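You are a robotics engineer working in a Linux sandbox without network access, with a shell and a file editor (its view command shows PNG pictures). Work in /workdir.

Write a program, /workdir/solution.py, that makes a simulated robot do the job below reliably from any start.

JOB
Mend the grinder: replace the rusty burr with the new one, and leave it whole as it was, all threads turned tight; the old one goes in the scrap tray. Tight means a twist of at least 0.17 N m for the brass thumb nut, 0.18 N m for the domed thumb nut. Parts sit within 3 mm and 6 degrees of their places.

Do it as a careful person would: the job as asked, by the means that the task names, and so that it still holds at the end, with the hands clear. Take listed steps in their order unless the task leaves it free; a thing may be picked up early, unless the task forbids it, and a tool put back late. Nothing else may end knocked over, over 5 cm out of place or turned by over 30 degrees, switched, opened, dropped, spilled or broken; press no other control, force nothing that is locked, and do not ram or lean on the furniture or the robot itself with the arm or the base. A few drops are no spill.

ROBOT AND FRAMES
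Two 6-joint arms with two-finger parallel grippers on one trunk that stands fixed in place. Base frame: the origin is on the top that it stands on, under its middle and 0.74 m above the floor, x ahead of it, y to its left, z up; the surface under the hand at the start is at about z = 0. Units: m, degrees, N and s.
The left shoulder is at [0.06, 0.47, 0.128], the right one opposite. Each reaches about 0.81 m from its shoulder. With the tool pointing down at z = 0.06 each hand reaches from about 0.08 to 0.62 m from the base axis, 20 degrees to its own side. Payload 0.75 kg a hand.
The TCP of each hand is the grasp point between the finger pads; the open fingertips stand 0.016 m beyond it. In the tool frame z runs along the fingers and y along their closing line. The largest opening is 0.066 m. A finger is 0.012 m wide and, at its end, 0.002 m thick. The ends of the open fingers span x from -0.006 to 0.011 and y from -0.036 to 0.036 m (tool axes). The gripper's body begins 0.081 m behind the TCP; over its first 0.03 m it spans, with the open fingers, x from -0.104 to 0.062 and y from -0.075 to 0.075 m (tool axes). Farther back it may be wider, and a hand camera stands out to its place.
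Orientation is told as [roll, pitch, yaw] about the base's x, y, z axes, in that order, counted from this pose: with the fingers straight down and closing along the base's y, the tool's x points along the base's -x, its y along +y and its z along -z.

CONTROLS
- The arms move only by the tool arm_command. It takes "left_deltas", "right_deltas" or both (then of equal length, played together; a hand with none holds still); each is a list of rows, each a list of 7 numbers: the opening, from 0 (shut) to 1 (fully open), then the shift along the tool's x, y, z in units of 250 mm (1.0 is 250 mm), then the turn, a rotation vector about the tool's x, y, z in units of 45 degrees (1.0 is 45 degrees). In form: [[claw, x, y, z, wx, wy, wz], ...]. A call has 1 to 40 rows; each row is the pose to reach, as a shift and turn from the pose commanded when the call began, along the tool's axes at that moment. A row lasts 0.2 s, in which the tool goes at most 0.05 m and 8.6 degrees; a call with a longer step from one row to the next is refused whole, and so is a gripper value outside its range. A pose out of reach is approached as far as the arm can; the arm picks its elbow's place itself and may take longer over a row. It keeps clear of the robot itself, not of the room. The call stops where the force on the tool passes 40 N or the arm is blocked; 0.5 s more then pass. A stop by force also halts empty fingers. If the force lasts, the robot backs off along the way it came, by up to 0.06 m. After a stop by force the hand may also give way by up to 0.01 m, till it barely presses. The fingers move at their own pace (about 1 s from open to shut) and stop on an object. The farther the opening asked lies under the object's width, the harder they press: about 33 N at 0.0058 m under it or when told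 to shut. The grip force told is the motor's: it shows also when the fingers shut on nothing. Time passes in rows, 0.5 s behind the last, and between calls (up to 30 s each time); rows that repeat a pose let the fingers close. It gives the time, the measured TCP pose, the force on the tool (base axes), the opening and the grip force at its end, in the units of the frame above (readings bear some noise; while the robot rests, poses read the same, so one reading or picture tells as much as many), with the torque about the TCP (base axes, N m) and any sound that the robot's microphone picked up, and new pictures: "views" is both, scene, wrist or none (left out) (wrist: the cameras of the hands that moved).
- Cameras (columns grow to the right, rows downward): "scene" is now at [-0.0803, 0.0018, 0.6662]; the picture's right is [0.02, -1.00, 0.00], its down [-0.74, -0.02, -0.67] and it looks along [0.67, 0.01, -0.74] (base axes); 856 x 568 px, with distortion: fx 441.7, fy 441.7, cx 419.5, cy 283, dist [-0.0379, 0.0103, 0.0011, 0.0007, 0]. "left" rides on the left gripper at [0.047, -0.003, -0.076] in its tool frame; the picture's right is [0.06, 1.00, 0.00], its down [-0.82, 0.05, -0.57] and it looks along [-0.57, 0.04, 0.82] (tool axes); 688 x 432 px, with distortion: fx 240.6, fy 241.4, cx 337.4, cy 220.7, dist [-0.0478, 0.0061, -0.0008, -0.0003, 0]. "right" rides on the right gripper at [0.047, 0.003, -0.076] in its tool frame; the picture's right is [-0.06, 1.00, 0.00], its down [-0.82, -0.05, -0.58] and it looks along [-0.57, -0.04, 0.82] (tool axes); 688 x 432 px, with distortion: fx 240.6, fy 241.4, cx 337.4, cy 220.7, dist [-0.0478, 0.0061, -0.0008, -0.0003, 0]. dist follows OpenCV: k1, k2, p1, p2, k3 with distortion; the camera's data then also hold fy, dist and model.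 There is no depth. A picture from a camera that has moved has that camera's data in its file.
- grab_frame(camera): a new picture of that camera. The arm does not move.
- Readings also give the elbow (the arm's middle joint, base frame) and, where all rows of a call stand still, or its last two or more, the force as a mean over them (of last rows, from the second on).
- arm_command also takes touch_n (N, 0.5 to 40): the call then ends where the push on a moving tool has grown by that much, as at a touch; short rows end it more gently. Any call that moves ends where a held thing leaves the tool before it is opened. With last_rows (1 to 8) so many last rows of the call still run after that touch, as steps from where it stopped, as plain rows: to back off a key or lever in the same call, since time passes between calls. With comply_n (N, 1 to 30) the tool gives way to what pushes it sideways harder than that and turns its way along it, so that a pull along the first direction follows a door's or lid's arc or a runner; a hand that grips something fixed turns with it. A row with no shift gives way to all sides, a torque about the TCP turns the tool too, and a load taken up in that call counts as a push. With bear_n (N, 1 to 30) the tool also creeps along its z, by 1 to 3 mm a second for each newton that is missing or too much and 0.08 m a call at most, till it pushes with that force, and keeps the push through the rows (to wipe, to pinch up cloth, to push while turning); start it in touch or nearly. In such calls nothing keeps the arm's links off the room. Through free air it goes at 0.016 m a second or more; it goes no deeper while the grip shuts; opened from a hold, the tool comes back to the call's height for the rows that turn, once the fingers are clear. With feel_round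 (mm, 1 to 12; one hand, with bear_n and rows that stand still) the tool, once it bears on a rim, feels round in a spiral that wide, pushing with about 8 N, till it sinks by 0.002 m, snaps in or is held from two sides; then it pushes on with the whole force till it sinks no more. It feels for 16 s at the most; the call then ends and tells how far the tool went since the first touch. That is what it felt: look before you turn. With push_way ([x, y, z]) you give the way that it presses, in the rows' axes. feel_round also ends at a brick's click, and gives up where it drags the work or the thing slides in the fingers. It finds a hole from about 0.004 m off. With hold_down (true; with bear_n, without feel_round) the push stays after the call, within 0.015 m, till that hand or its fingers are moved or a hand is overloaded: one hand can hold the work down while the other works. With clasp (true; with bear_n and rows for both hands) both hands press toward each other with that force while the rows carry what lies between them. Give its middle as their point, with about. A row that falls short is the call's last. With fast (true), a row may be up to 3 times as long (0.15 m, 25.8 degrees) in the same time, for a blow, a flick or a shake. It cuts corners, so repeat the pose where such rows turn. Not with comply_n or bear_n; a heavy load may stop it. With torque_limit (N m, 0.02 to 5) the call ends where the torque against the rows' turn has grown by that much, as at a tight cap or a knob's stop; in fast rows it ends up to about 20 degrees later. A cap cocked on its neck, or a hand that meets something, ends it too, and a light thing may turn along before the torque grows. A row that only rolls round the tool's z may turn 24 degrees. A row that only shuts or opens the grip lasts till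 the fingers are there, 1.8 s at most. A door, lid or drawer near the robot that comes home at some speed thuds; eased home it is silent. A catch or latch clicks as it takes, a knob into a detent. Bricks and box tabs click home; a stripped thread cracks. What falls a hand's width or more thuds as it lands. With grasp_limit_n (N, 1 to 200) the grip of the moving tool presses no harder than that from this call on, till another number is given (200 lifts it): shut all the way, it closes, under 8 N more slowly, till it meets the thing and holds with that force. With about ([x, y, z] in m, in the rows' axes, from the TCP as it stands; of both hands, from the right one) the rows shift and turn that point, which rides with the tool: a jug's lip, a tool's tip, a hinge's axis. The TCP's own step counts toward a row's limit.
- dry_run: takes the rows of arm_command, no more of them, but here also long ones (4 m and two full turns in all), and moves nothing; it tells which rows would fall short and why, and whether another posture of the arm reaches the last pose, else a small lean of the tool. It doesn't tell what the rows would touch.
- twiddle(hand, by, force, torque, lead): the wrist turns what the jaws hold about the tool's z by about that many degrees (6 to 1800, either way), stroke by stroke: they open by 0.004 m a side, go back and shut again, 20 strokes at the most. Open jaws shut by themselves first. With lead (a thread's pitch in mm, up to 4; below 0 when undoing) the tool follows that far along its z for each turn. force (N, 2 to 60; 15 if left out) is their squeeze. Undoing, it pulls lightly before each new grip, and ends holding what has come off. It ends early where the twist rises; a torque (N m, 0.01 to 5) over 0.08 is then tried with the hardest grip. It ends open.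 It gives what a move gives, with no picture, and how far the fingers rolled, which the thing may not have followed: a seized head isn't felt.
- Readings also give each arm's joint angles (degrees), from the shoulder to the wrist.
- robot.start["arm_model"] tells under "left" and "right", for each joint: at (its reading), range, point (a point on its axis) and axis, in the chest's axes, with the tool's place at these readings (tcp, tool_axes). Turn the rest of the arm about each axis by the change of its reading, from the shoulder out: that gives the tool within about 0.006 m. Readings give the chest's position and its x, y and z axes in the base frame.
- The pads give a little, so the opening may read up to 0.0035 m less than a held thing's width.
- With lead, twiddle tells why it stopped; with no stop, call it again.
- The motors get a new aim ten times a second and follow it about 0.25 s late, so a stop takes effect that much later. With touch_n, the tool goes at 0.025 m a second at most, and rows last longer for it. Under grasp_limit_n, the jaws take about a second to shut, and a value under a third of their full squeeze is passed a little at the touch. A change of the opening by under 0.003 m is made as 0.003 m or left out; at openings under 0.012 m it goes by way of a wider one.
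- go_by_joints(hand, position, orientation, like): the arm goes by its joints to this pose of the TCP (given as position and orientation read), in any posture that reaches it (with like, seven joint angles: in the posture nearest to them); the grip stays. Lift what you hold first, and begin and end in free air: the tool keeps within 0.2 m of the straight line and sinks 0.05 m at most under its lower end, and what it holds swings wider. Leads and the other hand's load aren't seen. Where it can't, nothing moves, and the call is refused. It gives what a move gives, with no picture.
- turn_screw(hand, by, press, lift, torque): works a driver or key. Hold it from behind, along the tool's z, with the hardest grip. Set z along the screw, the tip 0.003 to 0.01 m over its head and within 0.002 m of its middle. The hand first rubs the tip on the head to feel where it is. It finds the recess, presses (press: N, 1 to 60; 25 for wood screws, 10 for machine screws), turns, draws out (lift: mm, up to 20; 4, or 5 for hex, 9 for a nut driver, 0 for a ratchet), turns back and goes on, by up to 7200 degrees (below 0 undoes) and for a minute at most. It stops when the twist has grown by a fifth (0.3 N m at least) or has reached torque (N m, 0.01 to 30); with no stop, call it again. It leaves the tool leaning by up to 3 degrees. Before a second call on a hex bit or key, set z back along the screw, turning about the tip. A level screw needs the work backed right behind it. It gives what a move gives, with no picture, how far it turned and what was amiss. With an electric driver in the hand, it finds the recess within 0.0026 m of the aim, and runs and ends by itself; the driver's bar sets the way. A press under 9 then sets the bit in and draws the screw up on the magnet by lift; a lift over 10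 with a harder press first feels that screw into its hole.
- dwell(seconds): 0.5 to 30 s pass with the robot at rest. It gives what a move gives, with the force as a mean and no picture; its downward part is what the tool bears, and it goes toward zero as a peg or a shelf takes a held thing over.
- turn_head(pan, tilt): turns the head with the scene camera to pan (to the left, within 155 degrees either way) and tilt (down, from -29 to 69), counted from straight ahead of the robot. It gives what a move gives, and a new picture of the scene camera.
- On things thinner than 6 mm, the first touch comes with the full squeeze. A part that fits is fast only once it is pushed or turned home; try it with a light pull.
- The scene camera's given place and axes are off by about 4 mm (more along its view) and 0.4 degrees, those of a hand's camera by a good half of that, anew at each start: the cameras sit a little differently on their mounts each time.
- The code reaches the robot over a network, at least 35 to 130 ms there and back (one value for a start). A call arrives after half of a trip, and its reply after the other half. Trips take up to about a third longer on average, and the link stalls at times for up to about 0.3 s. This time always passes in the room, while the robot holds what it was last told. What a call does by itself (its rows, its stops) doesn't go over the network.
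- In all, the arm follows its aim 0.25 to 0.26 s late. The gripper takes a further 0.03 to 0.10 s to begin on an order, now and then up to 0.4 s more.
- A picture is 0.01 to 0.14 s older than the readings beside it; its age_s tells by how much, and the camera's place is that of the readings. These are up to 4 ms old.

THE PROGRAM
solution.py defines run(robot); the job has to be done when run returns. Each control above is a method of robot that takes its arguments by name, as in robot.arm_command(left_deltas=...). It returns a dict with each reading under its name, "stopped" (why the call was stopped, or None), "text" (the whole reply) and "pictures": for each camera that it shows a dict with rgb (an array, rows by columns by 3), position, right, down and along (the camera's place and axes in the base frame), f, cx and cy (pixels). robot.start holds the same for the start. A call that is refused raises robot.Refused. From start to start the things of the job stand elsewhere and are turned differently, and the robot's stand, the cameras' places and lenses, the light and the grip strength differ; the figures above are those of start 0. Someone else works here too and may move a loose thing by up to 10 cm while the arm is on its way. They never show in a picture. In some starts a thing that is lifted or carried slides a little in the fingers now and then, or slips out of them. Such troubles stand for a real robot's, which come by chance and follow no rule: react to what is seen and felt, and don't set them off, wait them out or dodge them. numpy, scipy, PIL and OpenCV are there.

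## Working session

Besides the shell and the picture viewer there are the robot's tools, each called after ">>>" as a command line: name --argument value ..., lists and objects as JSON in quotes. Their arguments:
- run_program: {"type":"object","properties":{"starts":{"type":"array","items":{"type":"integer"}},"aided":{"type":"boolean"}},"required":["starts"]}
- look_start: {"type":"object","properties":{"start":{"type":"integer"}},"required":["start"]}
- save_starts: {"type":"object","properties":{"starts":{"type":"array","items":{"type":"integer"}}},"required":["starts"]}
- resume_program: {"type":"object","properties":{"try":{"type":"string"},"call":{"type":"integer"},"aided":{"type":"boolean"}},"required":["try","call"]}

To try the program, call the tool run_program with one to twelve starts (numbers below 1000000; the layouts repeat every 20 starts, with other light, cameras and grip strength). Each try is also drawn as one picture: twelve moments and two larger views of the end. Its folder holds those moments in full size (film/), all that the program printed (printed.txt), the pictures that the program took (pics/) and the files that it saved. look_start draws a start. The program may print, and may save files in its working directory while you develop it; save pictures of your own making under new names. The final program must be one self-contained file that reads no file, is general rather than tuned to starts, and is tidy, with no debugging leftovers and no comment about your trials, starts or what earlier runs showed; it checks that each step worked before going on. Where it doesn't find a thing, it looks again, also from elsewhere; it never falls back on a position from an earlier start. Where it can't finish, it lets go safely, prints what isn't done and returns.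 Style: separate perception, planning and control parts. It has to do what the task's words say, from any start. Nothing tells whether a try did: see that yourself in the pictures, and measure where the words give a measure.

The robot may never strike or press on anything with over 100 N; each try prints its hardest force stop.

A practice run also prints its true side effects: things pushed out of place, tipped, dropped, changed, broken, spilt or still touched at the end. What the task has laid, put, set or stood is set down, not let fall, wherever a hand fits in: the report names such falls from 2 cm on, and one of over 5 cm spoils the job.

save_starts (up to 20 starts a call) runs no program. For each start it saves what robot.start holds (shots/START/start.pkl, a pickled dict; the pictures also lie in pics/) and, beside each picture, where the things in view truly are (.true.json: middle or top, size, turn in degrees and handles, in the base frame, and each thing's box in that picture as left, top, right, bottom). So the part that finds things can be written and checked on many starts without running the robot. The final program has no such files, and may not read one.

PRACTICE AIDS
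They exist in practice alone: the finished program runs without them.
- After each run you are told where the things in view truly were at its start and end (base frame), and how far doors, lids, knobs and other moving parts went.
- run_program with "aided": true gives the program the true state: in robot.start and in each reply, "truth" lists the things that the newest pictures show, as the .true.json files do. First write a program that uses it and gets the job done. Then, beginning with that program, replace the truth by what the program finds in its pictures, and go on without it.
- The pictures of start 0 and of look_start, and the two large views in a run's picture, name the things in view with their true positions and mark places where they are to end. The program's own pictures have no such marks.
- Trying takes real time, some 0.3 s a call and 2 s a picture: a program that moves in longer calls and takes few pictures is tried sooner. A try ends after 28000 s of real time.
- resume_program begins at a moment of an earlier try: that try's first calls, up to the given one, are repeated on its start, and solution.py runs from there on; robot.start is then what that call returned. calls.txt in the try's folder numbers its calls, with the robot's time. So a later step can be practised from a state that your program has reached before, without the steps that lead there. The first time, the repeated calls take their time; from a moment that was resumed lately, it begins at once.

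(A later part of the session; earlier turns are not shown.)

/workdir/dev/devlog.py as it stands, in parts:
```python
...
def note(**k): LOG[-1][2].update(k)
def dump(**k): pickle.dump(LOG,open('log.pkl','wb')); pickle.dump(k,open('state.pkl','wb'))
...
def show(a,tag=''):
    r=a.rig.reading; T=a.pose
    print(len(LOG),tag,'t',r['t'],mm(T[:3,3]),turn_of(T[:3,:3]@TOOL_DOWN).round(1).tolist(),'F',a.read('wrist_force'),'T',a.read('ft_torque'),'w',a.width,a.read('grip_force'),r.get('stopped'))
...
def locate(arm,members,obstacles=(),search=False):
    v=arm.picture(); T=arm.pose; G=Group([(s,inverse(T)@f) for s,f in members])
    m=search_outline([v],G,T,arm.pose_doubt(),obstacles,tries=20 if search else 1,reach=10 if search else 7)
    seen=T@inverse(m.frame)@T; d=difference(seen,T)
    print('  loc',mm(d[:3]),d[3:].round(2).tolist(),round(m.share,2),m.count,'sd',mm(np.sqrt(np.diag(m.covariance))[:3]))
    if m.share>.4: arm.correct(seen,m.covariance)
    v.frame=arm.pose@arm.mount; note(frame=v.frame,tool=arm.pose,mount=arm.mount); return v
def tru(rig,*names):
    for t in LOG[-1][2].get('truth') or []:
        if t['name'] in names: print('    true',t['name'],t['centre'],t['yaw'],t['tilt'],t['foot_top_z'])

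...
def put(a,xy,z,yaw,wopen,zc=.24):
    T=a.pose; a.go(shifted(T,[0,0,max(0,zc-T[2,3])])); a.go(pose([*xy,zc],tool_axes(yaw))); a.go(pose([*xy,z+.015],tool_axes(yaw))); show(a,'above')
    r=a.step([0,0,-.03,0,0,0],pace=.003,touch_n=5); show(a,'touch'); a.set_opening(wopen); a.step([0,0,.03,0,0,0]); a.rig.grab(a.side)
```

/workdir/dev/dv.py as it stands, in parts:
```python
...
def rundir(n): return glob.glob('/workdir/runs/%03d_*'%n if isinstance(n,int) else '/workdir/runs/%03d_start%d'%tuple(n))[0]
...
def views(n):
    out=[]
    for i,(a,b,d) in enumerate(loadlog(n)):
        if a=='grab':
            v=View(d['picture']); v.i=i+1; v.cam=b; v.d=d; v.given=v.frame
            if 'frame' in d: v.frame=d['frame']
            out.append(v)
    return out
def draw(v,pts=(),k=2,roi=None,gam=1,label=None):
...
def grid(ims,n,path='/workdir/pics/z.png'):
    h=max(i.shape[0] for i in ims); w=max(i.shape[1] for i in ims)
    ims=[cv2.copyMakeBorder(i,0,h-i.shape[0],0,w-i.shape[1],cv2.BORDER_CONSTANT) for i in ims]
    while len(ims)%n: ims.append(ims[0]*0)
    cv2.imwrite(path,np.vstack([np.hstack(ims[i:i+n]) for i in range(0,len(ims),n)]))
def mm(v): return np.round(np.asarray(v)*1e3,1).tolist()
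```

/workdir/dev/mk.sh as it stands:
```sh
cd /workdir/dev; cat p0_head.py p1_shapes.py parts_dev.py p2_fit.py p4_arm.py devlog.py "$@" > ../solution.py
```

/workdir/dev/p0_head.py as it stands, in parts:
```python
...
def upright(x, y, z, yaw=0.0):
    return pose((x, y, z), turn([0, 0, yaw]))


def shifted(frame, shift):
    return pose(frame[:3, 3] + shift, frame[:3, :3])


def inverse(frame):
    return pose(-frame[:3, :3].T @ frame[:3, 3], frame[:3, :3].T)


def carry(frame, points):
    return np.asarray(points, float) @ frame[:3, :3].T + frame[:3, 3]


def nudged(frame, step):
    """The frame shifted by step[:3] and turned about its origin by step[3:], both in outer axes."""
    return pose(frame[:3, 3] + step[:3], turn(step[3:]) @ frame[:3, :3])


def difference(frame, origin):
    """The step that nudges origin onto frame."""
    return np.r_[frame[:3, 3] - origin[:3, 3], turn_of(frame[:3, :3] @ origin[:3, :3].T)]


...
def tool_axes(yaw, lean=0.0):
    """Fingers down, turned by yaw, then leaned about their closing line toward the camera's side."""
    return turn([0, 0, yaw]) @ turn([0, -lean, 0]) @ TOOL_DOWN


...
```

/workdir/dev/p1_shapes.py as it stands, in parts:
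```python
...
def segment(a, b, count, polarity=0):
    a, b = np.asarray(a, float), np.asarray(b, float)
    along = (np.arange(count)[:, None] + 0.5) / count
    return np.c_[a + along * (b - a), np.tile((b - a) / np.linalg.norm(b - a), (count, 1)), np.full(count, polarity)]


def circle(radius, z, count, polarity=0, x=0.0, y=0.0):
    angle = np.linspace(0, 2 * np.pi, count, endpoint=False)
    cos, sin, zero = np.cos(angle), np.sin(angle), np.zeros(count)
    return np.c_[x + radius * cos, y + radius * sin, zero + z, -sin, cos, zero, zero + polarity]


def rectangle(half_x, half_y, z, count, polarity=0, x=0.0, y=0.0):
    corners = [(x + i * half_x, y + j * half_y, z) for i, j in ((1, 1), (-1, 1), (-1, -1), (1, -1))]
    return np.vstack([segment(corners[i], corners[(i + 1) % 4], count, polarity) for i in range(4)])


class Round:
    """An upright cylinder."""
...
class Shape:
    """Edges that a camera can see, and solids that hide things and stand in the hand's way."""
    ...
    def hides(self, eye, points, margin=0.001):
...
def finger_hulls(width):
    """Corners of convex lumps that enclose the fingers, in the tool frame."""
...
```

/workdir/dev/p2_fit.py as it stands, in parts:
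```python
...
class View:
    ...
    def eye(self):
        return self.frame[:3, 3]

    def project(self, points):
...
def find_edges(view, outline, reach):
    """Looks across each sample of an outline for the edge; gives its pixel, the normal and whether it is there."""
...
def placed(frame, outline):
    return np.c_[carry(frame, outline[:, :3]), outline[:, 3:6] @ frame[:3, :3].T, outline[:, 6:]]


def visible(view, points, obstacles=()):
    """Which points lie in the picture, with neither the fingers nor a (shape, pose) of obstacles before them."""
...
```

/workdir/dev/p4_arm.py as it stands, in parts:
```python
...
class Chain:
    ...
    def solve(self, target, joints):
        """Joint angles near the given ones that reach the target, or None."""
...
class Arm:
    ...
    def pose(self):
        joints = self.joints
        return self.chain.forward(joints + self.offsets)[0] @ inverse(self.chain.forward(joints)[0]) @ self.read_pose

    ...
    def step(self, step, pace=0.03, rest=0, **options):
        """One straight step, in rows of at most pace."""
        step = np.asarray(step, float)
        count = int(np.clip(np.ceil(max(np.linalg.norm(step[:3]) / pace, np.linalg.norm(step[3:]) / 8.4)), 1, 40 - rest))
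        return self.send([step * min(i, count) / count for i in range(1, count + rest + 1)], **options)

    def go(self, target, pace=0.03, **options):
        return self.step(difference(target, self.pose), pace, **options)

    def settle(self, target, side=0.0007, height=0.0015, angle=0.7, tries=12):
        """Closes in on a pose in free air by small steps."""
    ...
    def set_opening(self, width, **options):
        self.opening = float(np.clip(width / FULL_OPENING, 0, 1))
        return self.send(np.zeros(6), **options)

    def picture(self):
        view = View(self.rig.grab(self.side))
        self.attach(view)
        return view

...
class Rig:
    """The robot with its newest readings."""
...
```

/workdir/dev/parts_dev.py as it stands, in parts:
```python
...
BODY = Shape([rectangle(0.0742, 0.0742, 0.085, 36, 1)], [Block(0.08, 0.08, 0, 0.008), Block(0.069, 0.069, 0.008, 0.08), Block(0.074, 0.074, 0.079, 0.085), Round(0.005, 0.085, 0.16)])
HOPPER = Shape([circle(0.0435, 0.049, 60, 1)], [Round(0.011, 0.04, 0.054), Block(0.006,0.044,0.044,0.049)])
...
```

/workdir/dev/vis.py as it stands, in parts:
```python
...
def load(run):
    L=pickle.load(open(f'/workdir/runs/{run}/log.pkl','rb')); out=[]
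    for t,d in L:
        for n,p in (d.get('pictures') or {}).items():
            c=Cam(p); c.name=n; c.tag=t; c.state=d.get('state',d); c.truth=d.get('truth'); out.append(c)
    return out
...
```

```bash
cd /workdir/dev; cat > e6.py <<'E'
def resume(robot,path):
    s=pickle.load(open(path,'rb')); now=dict(robot.start)
    class Fake: start=s['start']
    rig=Rig(Fake); rig.robot=robot; rig.reading.update(now); print([k for k in now])
    return rig,s
def run(robot):
    rig,s=resume(robot,'/workdir/runs/007_start4/state.pkl'); L,R=rig.arms['left'],rig.arms['right']
    L.offsets=s['off']; L.mount=s['mount']; R.mount=s['mountR']; L.opening=.04/.066; L.doubt=np.eye(6)*.3**2; L.fixed_at=L.joints
    try:
        G=upright(.2958,.0622,.012,1); g=G[:2,3]
        base=[(BODY,G)]; hop=[(HOPPER,shifted(G,[0,0,.085]))]
        locate(L,base+hop,search=True)
        L.set_opening(.034); T=pose([*g,.152],tool_axes(-89)); L.go(shifted(T,[0,0,.03])); locate(L,base+hop); L.settle(T); locate(L,base+hop)
        L.set_opening(0); show(L,'hopper'); locate(L,base+hop); tru(rig,'iron hopper')
        for k in range(3):
            L.step([0,0,.032,0,0,0],pace=.005); show(L,'lifted'); locate(L,base); tru(rig,'iron hopper','coffee grinder')
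        put(L,(.42,.32),.066,-90,.04,zc=.245); tru(rig,'iron hopper')
        L.set_opening(.066)
        for p,yaw,lean in (((.42,.32,.13),-90,0),((.42,.32,.13),0,0),((.40,.32,.10),-45,0),((.36,.32,.10),0,20)):
            L.go(pose(p,tool_axes(yaw,lean))); v=L.picture(); note(frame=v.frame)
        L.go(pose([.35,.25,.22],tool_axes(-45)))
        for p,yaw,lean in (((*g,.21),0,0),((*g,.21),-90,0),((g[0],g[1]+.04,.19),-90,0),((g[0],g[1]+.06,.16),-90,25),((g[0]-.05,g[1]+.05,.14),-45,25)):
            L.go(pose(p,tool_axes(yaw,lean))); locate(L,base)
        L.go(pose([g[0]-.05,g[1]+.05,.21],tool_axes(-45))); L.go(pose([*g,.21],tool_axes(-90))); L.set_opening(.036)
        T=pose([*g,.138],tool_axes(-90)); L.go(shifted(T,[0,0,.03])); locate(L,base); L.settle(T); locate(L,base)
        L.set_opening(0); show(L,'burr'); locate(L,base); tru(rig,'rusty burr')
        for k in range(3):
            L.step([0,0,.03,0,0,0],pace=.005); show(L,'lifted'); locate(L,base); tru(rig,'rusty burr','coffee grinder')
        put(L,(.28,.23),.05,-90,.045,zc=.225); tru(rig,'rusty burr'); L.set_opening(.066)
        L.go(pose([.28,.23,.21],tool_axes(-90)))
        for p,yaw,lean in (((*g,.21),0,0),((*g,.21),-90,0),((g[0],g[1]+.04,.19),-90,0),((g[0],g[1]+.06,.16),-90,25),((g[0]-.05,g[1]+.05,.14),-45,25)):
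            L.go(pose(p,tool_axes(yaw,lean))); locate(L,base)
        L.go(pose([.3,.19,.18],tool_axes(0)))
        for p,yaw,lean in (((.352,.191,.09),0,0),((.38,.191,.08),0,0),((.33,.191,.07),0,25)):
            L.go(pose(p,tool_axes(yaw,lean))); v=L.picture(); note(frame=v.frame)
        L.go(pose([.352,.191,.1],tool_axes(0)))
    finally: dump(off=L.offsets,mount=L.mount,mountR=R.mount,start=s['start'])
E
sh mk.sh e6.py
```

```text
(no output)
```

>>> resume_program --try "007_start4" --call 310 --aided true

```text
start 4: the program ran to its end; ended at 583 s after 94 calls; force stops 0; side effects: none; picture: runs/008_start4/film.png
truly, at the start (base frame, m): grounds drawer middle [0.271, 0.06, 0.045], turned -90.0 degrees; burr middle [0.352, 0.191, 0.03], turned -55.0 degrees; iron hopper middle [0.295, 0.06, 0.124], turned -90.0 degrees; crank middle [0.295, 0.017, 0.169], turned -90.0 degrees; brass thumb nut middle [0.238, 0.117, 0.109], turned -90.0 degrees; brass thumb nut middle [0.352, 0.003, 0.109], turned -90.0 degrees; domed thumb nut middle [0.295, 0.06, 0.173], turned -90.0 degrees; rusty burr middle [0.295, 0.06, 0.115], turned -90.0 degrees; scrap top [0.28, -0.365, 0.004], turned -90.0 degrees; coffee grinder middle [0.295, 0.06, 0.092], turned -90.0 degrees; grinder parts board middle [0.355, 0.06, 0.006], turned -90.0 degrees; scrap tray middle [0.28, -0.365, 0.011], turned -90.0 degrees; grinder leaflet middle [0.644, 0.061, 0.133], turned -92.0 degrees
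truly, at the end (base frame, m): grounds drawer middle [0.272, 0.062, 0.045], turned -89.0 degrees; burr middle [0.352, 0.191, 0.03], turned -55.0 degrees; iron hopper middle [0.421, 0.323, 0.039], turned -90.0 degrees; crank middle [0.299, 0.351, 0.03], turned -91.0 degrees; brass thumb nut middle [0.229, 0.315, 0.02], turned -61.0 degrees; brass thumb nut middle [0.225, 0.363, 0.02], turned -14.0 degrees; domed thumb nut middle [0.199, 0.192, 0.022], turned -159.0 degrees; rusty burr middle [0.28, 0.231, 0.03], turned -90.0 degrees; scrap top [0.28, -0.365, 0.004], turned -90.0 degrees; coffee grinder middle [0.296, 0.062, 0.092], turned -89.0 degrees; grinder parts board middle [0.355, 0.06, 0.006], turned -90.0 degrees; scrap tray middle [0.28, -0.365, 0.011], turned -90.0 degrees; grinder leaflet middle [0.644, 0.061, 0.133], turned -92.0 degrees
2, -0.07, 0.01] 0.98 110 sd [0.4, 0.4, 0.2]
  loc [0.3, 0.6, -0.3] [-0.01, 0.03, 0.07] 1.0 99 sd [0.6, 0.5, 0.2]
  loc [-0.2, 0.4, -0.0] [-0.09, -0.11, -0.14] 1.0 116 sd [0.4, 0.2, 0.2]
  loc [-0.3, -1.8, -0.2] [0.32, 0.11, -0.25] 0.86 97 sd [0.4, 0.1, 0.2]
  loc [0.1, 0.3, 0.1] [-0.18, 0.1, 0.14] 0.75 71 sd [0.2, 0.2, 0.7]
  loc [0.1, 0.5, -0.2] [0.05, -0.03, -0.07] 1.0 63 sd [0.6, 0.6, 0.2]
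  loc [-0.3, 0.0, 0.1] [-0.06, 0.02, -0.0] 1.0 49 sd [0.5, 0.5, 0.2]
60 burr t 548.7 [295.4, 61.6, 139.3] [-0.0, -0.1, -90.1] F [0.5, -2.4, -0.3] T [0.13, 0.02, -0.01] w 0.0208 32.9 None
  loc [-0.1, 0.0, -0.0] [-0.06, 0.03, 0.02] 1.0 41 sd [0.5, 0.5, 0.1]
    true rusty burr [0.295, 0.063, 0.115] -89.0 0 [0.097, 0.132]
62 lifted t 550.6 [294.9, 61.5, 161.8] [-0.1, 0.3, -90.1] F [1.5, -1.6, -4.8] T [-0.17, -0.12, 0.01] w 0.0208 32.8 None
  loc [0.4, 0.2, 0.3] [-0.01, -0.06, 0.03] 1.0 53 sd [0.6, 0.5, 0.2]
    true rusty burr [0.295, 0.063, 0.137] -89.0 0 [0.12, 0.155]
    true coffee grinder [0.296, 0.062, 0.092] -89.0 0 [0.012, 0.172]
64 lifted t 552.5 [295.3, 61.4, 194.0] [-0.0, 0.1, -90.1] F [-0.4, -0.1, -3.5] T [-0.09, -0.13, 0.0] w 0.0208 32.9 None
  loc [0.0, 0.3, 0.1] [0.02, -0.01, 0.03] 1.0 66 sd [0.8, 0.4, 0.2]
    true rusty burr [0.295, 0.063, 0.169] -89.0 0 [0.151, 0.187]
    true coffee grinder [0.296, 0.062, 0.092] -89.0 0 [0.012, 0.172]
66 lifted t 554.3 [295.1, 62.7, 231.2] [-0.3, -0.8, -90.1] F [-3.1, 4.2, -4.8] T [-0.06, -0.06, 0.03] w 0.0208 32.9 None
  loc [0.1, -0.0, -0.1] [0.02, 0.03, 0.04] 0.89 85 sd [0.9, 0.5, 0.3]
    true rusty burr [0.295, 0.063, 0.206] -89.0 1 [0.188, 0.224]
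    true coffee grinder [0.296, 0.062, 0.092] -89.0 0 [0.012, 0.172]
70 above t 558.8 [280.4, 231.5, 70.4] [-0.2, -1.4, -90.0] F [0.6, -0.5, 1.1] T [0.08, 0.07, -0.01] w 0.0208 33.3 None
71 touch t 560.9 [280.3, 231.3, 54.7] [-0.1, -1.2, -90.0] F [-0.8, -0.4, -0.3] T [-0.2, -0.19, 0.04] w 0.0208 33.0 stopped in row 8 (left hand): the force on the tool changed by as much as was asked; the commanded pose now lies on the row's line, as far along as the tool got
    true rusty burr [0.28, 0.231, 0.03] -90.0 0 [0.012, 0.047]
  loc [-0.2, -0.5, 0.4] [-0.11, -0.03, -0.06] 0.98 119 sd [0.5, 0.5, 0.2]
  loc [0.0, 0.5, -0.3] [0.04, -0.0, 0.05] 1.0 100 sd [0.6, 0.5, 0.2]
  loc [0.1, 0.3, -0.2] [-0.03, 0.02, -0.12] 1.0 111 sd [0.4, 0.2, 0.2]
  loc [-0.2, -2.0, -0.0] [0.25, 0.07, -0.14] 0.87 97 sd [0.5, 0.1, 0.2]
  loc [0.4, 0.4, -0.1] [-0.15, 0.11, 0.13] 0.83 79 sd [0.2, 0.1, 0.7]
```

```bash
cd /workdir/dev; head -n 40 ../runs/008_start4/printed.txt | cut -c1-220; python -c "
from dv import *
V=views(8)
print([(v.i,mm(v.d['reading']['left_position'])) for v in V])
"
```

```text
['stopped', 'text', 't', 'left_position', 'left_orientation', 'left_wrist_force', 'left_ft_torque', 'left_grip_width', 'left_grip_force', 'left_joint angles', 'left_elbow', 'right_position', 'right_orientation', 'right_w
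  loc [1.1, 1.9, 0.7] [0.11, 0.19, 0.37] 0.95 131 sd [0.2, 0.2, 0.2]
  loc [-0.0, 0.2, -0.7] [0.03, 0.14, -0.05] 0.91 98 sd [0.1, 0.1, 0.1]
  loc [-0.6, 0.1, 0.0] [-0.09, 0.03, -0.11] 0.84 76 sd [0.1, 0.1, 0.1]
12 hopper t 499.9 [295.6, 61.2, 152.1] [-0.3, -0.2, -89.4] F [0.2, -0.8, 0.7] T [0.09, -0.02, -0.01] w 0.0201 33.0 None
  loc [0.2, 0.2, -0.1] [-0.04, 0.01, -0.03] 0.91 73 sd [0.1, 0.1, 0.1]
    true iron hopper [0.295, 0.063, 0.124] -89.0 0 [0.097, 0.151]
14 lifted t 502.0 [295.5, 62.9, 177.4] [0.0, 0.6, -89.4] F [-2.4, 4.3, -7.8] T [-0.15, -0.04, -0.05] w 0.0201 32.9 None
  loc [1.0, 0.2, -0.3] [0.01, -0.07, 0.09] 0.11 7 sd [0.4, 0.6, 0.5]
    true iron hopper [0.295, 0.065, 0.149] -89.0 1 [0.121, 0.178]
    true coffee grinder [0.296, 0.062, 0.092] -89.0 0 [0.012, 0.172]
16 lifted t 504.1 [294.4, 63.5, 209.8] [-0.1, 0.5, -89.5] F [-3.1, 5.6, -9.5] T [-0.1, -0.05, 0.02] w 0.0201 32.7 None
  loc [0.2, 0.3, -1.2] [0.17, 0.08, 0.03] 0.09 8 sd [0.6, 0.5, 0.6]
    true iron hopper [0.294, 0.065, 0.182] -89.0 1 [0.154, 0.21]
    true coffee grinder [0.296, 0.062, 0.092] -89.0 0 [0.012, 0.172]
18 lifted t 506.2 [294.7, 62.3, 244.6] [-0.1, 0.3, -89.5] F [-5.0, 7.9, -10.7] T [-0.11, -0.08, -0.01] w 0.0201 33.5 None
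  loc [-1.6, -0.1, 0.3] [0.06, 0.14, -0.14] 0.06 7 sd [0.9, 1.0, 1.1]
    true iron hopper [0.295, 0.064, 0.217] -89.0 0 [0.189, 0.244]
    true coffee grinder [0.296, 0.062, 0.092] -89.0 0 [0.012, 0.172]
22 above t 511.4 [421.3, 319.9, 90.5] [0.1, -1.5, -89.9] F [0.2, -0.4, -4.7] T [0.0, 0.15, 0.01] w 0.0201 33.4 None
23 touch t 513.9 [421.9, 321.0, 69.0] [0.3, -2.0, -89.8] F [0.6, -0.1, -1.3] T [-0.05, 0.18, -0.01] w 0.0201 33.0 stopped in row 10 (left hand): the force on the tool changed by as much as was asked; the commanded pose n
    true iron hopper [0.421, 0.323, 0.039] -90.0 0 [0.012, 0.066]
  loc [-0.0, 0.0, 0.8] [-0.12, -0.07, 0.01] 0.98 110 sd [0.4, 0.4, 0.2]
  loc [0.3, 0.6, -0.3] [-0.01, 0.03, 0.07] 1.0 99 sd [0.6, 0.5, 0.2]
  loc [-0.2, 0.4, -0.0] [-0.09, -0.11, -0.14] 1.0 116 sd [0.4, 0.2, 0.2]
  loc [-0.3, -1.8, -0.2] [0.32, 0.11, -0.25] 0.86 97 sd [0.4, 0.1, 0.2]
  loc [0.1, 0.3, 0.1] [-0.18, 0.1, 0.14] 0.75 71 sd [0.2, 0.2, 0.7]
  loc [0.1, 0.5, -0.2] [0.05, -0.03, -0.07] 1.0 63 sd [0.6, 0.6, 0.2]
  loc [-0.3, 0.0, 0.1] [-0.06, 0.02, -0.0] 1.0 49 sd [0.5, 0.5, 0.2]
60 burr t 548.7 [295.4, 61.6, 139.3] [-0.0, -0.1, -90.1] F [0.5, -2.4, -0.3] T [0.13, 0.02, -0.01] w 0.0208 32.9 None
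  loc [-0.1, 0.0, -0.0] [-0.06, 0.03, 0.02] 1.0 41 sd [0.5, 0.5, 0.1]
    true rusty burr [0.295, 0.063, 0.115] -89.0 0 [0.097, 0.132]
62 lifted t 550.6 [294.9, 61.5, 161.8] [-0.1, 0.3, -90.1] F [1.5, -1.6, -4.8] T [-0.17, -0.12, 0.01] w 0.0208 32.8 None
  loc [0.4, 0.2, 0.3] [-0.01, -0.06, 0.03] 1.0 53 sd [0.6, 0.5, 0.2]
    true rusty burr [0.295, 0.063, 0.137] -89.0 0 [0.12, 0.155]
    true coffee grinder [0.296, 0.062, 0.092] -89.0 0 [0.012, 0.172]
64 lifted t 552.5 [295.3, 61.4, 194.0] [-0.0, 0.1, -90.1] F [-0.4, -0.1, -3.5] T [-0.09, -0.13, 0.0] w 0.0208 32.9 None
  loc [0.0, 0.3, 0.1] [0.02, -0.01, 0.03] 1.0 66 sd [0.8, 0.4, 0.2]
    true rusty burr [0.295, 0.063, 0.169] -89.0 0 [0.151, 0.187]
    true coffee grinder [0.296, 0.062, 0.092] -89.0 0 [0.012, 0.172]
[(1, [288.5, 61.5, 215.1]), (4, [295.6, 61.0, 184.3]), (11, [296.8, 64.5, 149.8]), (13, [297.0, 63.7, 149.9]), (15, [296.8, 65.0, 175.3]), (17, [295.8, 65.5, 207.7]), (19, [296.2, 64.1, 242.5]), (26, [418.7, 325.1, 90.8]), (29, [420.5, 322.8, 128.0]), (31, [419.6, 322.1, 131.9]), (33, [401.9, 323.0, 98.9]), (35, [357.9, 322.6, 100.3]), (38, [295.5, 64.2, 206.4]), (40, [296.3, 63.5, 207.8]), (42, [300.5, 102.0, 183.8]), (44, [296.0, 123.3, 158.3]), (46, [247.2, 114.8, 140.9]), (51, [298.5, 63.6, 162.1]), (59, [297.4, 63.9, 137.0]), (61, [297.1, 63.7, 137.0]), (63, [296.7, 63.5, 159.5]), (65, [296.7, 63.0, 191.4]), (67, [296.6, 63.9, 228.5]), (74, [278.6, 235.1, 77.3]), (78, [294.7, 62.3, 215.1]), (80, [296.4, 62.4, 209.6]), (82, [300.2, 102.3, 179.9]), (84, [297.9, 123.9, 159.9]), (86, [246.4, 114.7, 141.4]), (89, [353.2, 192.3, 91.8]), (91, [376.0, 194.8, 73.4]), (93, [338.4, 197.9, 65.1])]
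```

```bash
cd /workdir/dev; python -c "
from dv import *
V={v.i:v for v in views(8)}
grid([draw(V[i],k=1,gam=.6) for i in (11,15,17,19,29,31,33,35,38)],3,'/workdir/pics/a.png')
grid([draw(V[i],k=2,roi=(170,40,510,330),gam=.6) for i in (44,46,59,67,84,86,80,91,93)],3,'/workdir/pics/b.png')
"
```

```text
(no output)
```

View /workdir/pics/a.png

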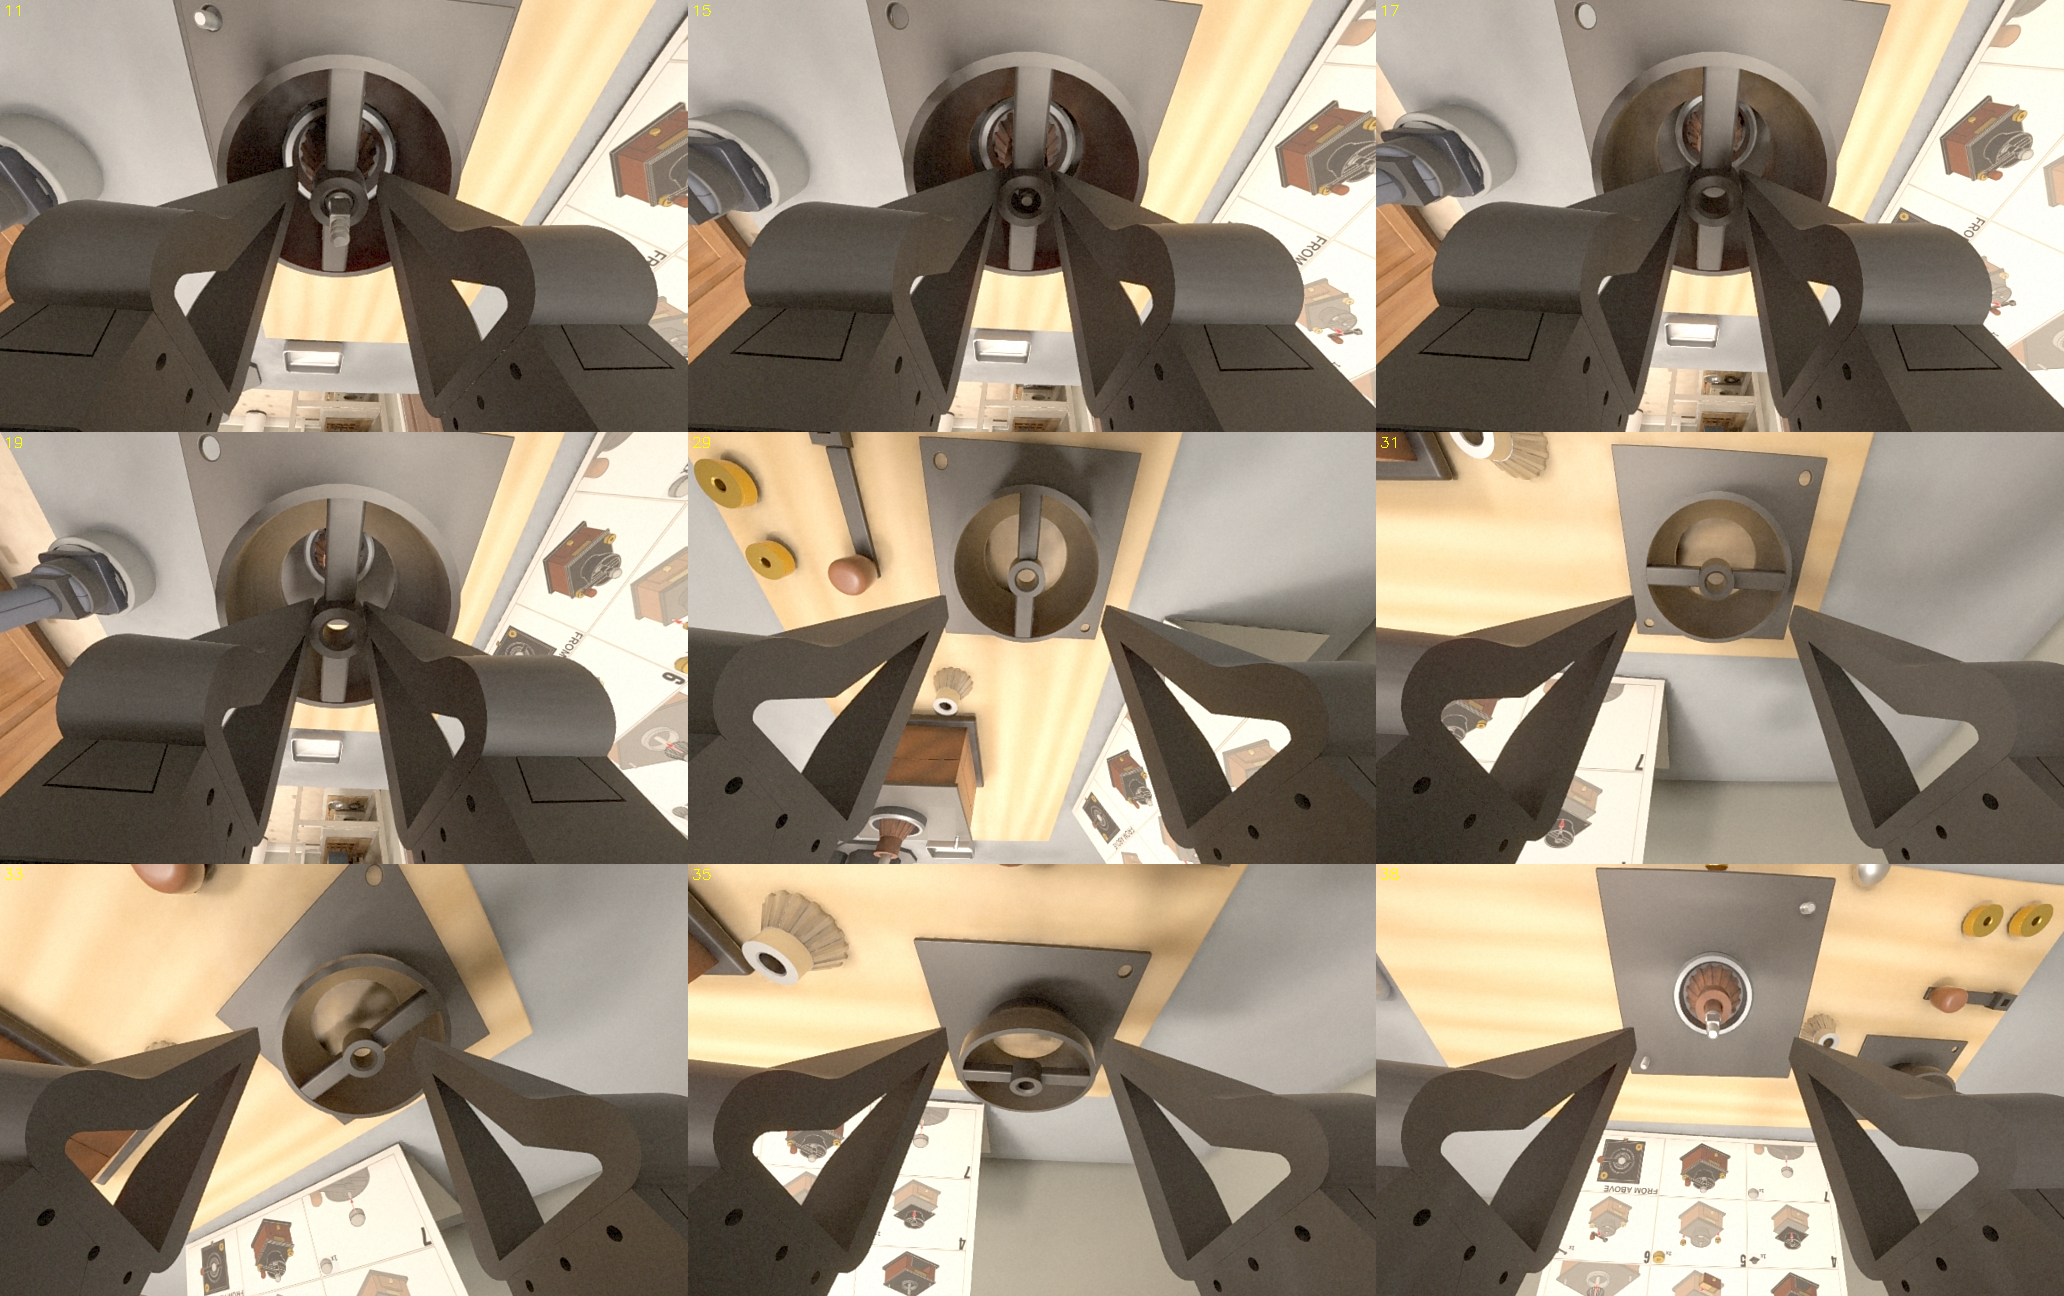

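View /workdir/pics/b.png

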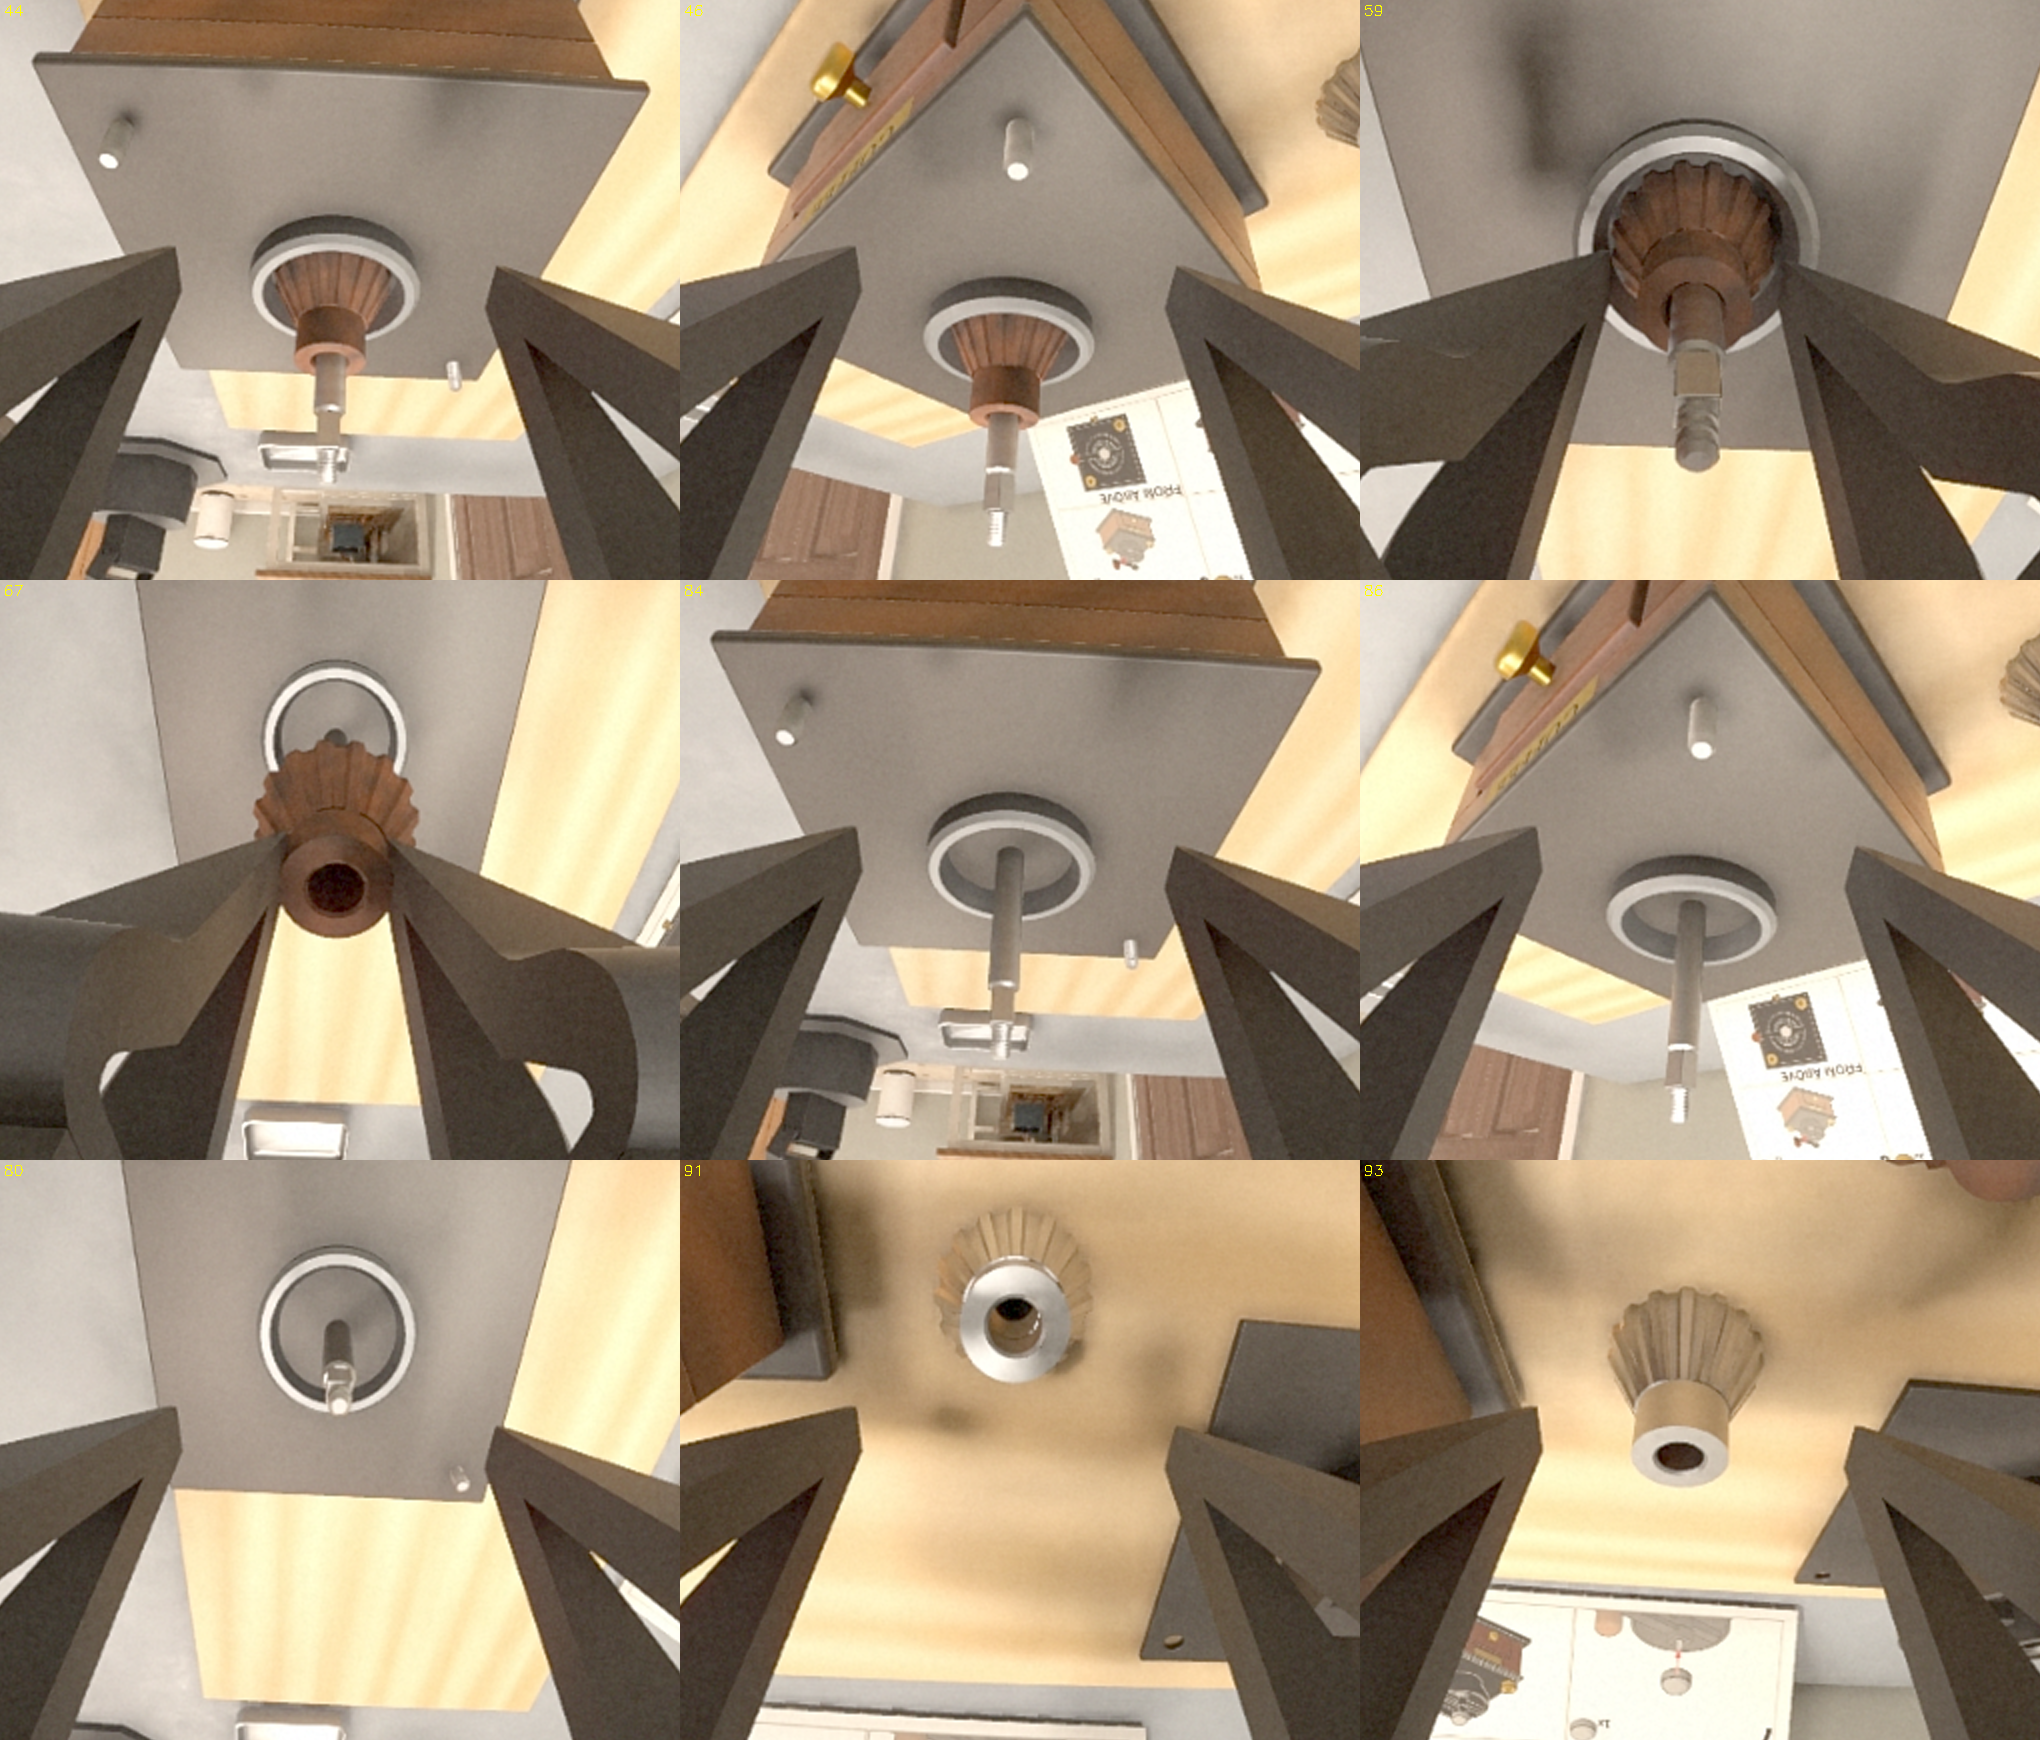

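```bash
cd /workdir/dev; cat > meas.py <<'E'
from dv import *
def cover(v,mount):
    r=v.d['reading']; w=r[v.cam+'_grip_width']; f=v.frame; v.frame=mount
    c=np.zeros(v.covered.shape,np.uint8)
    for h in finger_hulls(w): cv2.fillConvexPoly(c,cv2.convexHull(v.project(h).astype(np.int32)),1)
    v.covered=cv2.dilate(c,np.ones((7,7),np.uint8))>0; v.frame=f
def sides(radius,low,high,eye,count,pol=0,x=0,y=0,r2=None):
    """silhouette lines of an upright cylinder"""
    d=eye[:2]-[x,y]; D=np.linalg.norm(d)
    if D<radius*1.2: return np.zeros((0,7))
    a=np.arctan2(d[1],d[0]); b=np.arccos(radius/D); out=[]
    for s in(1,-1):
        p=np.array([x,y])+radius*np.array([np.cos(a+s*b),np.sin(a+s*b)])
        out.append(segment([*p,low],[*p,high],count,pol) if s>0 else segment([*p,high],[*p,low],count,pol))
    return np.vstack(out)
def ba(V,model,P,free,vs=(.0015,.3),reaches=(4,3,2,1.5,1.5),psd=.002):
    """model(P,view)->(outline world, mask) with constant count. P dict"""
    P=dict(P); F0=[v.frame.copy() for v in V]; n=len(free); P0=dict(P)
    for reach in reaches:
        H=np.zeros((n+6*len(V),)*2); g=np.zeros(len(H)); data=[]
        for k,v in enumerate(V):
            o,m=model(P,v); m=m&visible(v,o[:,:3]); t,nr,f=find_edges(v,o[m],reach)
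            res=lambda P_,v=v,m=m,t=t,nr=nr:((v.project(model(P_,v)[0][m][:,:3])-t)*nr).sum(1)
            r0=res(P); J=np.zeros((len(r0),len(H)))
            for j,name in enumerate(free): J[:,j]=(res({**P,name:P[name]+1e-6})-r0)/1e-6
            F=v.frame
            for j in range(6):
                s=np.zeros(6); s[j]=1e-6 if j<3 else 1e-3; v.frame=nudged(F,s); J[:,n+6*k+j]=(((v.project(o[m][:,:3])-t)*nr).sum(1)-r0)/s[j]
            v.frame=F; data.append((r0,J,f))
        r0=np.concatenate([d[0] for d in data]); J=np.vstack([d[1] for d in data]); f=np.concatenate([d[2] for d in data])
        W=np.diag(np.r_[[1/psd**2]*n,np.tile([1/vs[0]**2]*3+[1/vs[1]**2]*3,len(V))]); dr=np.r_[[P[a]-P0[a] for a in free],np.concatenate([difference(v.frame,F) for v,F in zip(V,F0)])]
        s=np.zeros(len(H))
        for sc in(reach/2,reach/3,reach/4,reach/5):
            w=f/(1+((r0+J@s)/sc)**2)**2/.4**2; H=J.T@(J*w[:,None])+W; s=-np.linalg.solve(H,J.T@(w*r0)+W@dr)
        for j,a in enumerate(free): P[a]+=s[j]
        for k,v in enumerate(V): v.frame=nudged(v.frame,s[n+6*k:n+6*k+6])
    sd=np.sqrt(np.diag(np.linalg.inv(H))); e=r0+J@s
    print('share',(f&(abs(e)<.7)).mean().round(2),'rms',np.sqrt((e[f&(abs(e)<.7)]**2).mean()).round(2))
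    print(' '.join('%s=%.2f(%.2f)'%(a,P[a]*1e3,sd[j]*1e3) for j,a in enumerate(free)))
    print([(v.i,mm(difference(v.frame,F)[:3]),difference(v.frame,F)[3:].round(2).tolist()) for v,F in zip(V,F0)])
    return P
def shown(V,model,P,n=3,k=3,size=110,centre=None,gam=.6):
    ims=[]
    for v in V:
        o,m=model(P,v); m=m&visible(v,o[:,:3]); c=v.project(centre(v)) if centre else v.project(o[m,:3]).mean(0)
        c=np.clip(c,size,[688-size,432-size])
        ims.append(draw(v,[o[m]],k,(c[0]-size,c[1]-size,c[0]+size,c[1]+size),gam))
    grid(ims,n)
def masked(edges,solids,frame,v):
    eye=carry(inverse(frame),v.eye); e=np.vstack(edges(eye)); return placed(frame,e),~Shape(None,solids).hides(eye,e[:,:3],-.0004)
def pool(n):
    s=pickle.load(open(rundir(n)+'/state.pkl','rb')); V={v.i:v for v in views(n)}
    for v in V.values(): cover(v,s['mount'])
    return V
E
cat > m1.py <<'E'
from meas import *
V=pool(8); G=upright(.2958,.0622,.012,1)
def model(P,v):
    def edges(eye): 
        e=[rectangle(P['h'],P['h'],.085,36,1),circle(P['ri'],P['rz'],40,-1),circle(P['ro'],P['rz'],40,-1)*[1,1,1,1,1,1,1],
           sides(P['sr'],.09,.135,eye,14)]
        e[1][:,6]=1
        for s in(1,-1): e+=[circle(P['tr'],P['tz'],12,0,s*P['tx'],-s*P['tx']),sides(P['ts'],.088,.095,eye,5,0,s*P['tx'],-s*P['tx'])]
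        return e
    return masked(edges,[Round(.0045,.085,.16)],G,v)
P=dict(h=.0742,ri=.0235,ro=.027,rz=.094,sr=.0048,tr=.0022,ts=.003,tz=.099,tx=.057)
U=[V[i] for i in(78,80,82,84,86)]
P=ba(U,model,P,list(P))
shown(U,model,P,3,3,110)
E
python m1.py
```

```text
share 0.9 rms 0.17
h=74.11(0.26) ri=24.87(0.09) ro=28.11(0.10) rz=95.98(0.08) sr=4.91(0.03) tr=2.03(0.03) ts=3.04(0.04) tz=99.74(0.11) tx=57.11(0.20)
[(78, [0.2, -0.0, -0.3], [0.01, 0.03, 0.03]), (80, [0.3, 0.4, -0.2], [-0.1, 0.07, -0.12]), (82, [0.1, -0.2, -0.2], [0.01, 0.02, -0.01]), (84, [0.0, 1.2, -0.4], [-0.19, 0.05, 0.05]), (86, [0.4, 0.2, -0.2], [-0.07, 0.03, -0.1])]
```

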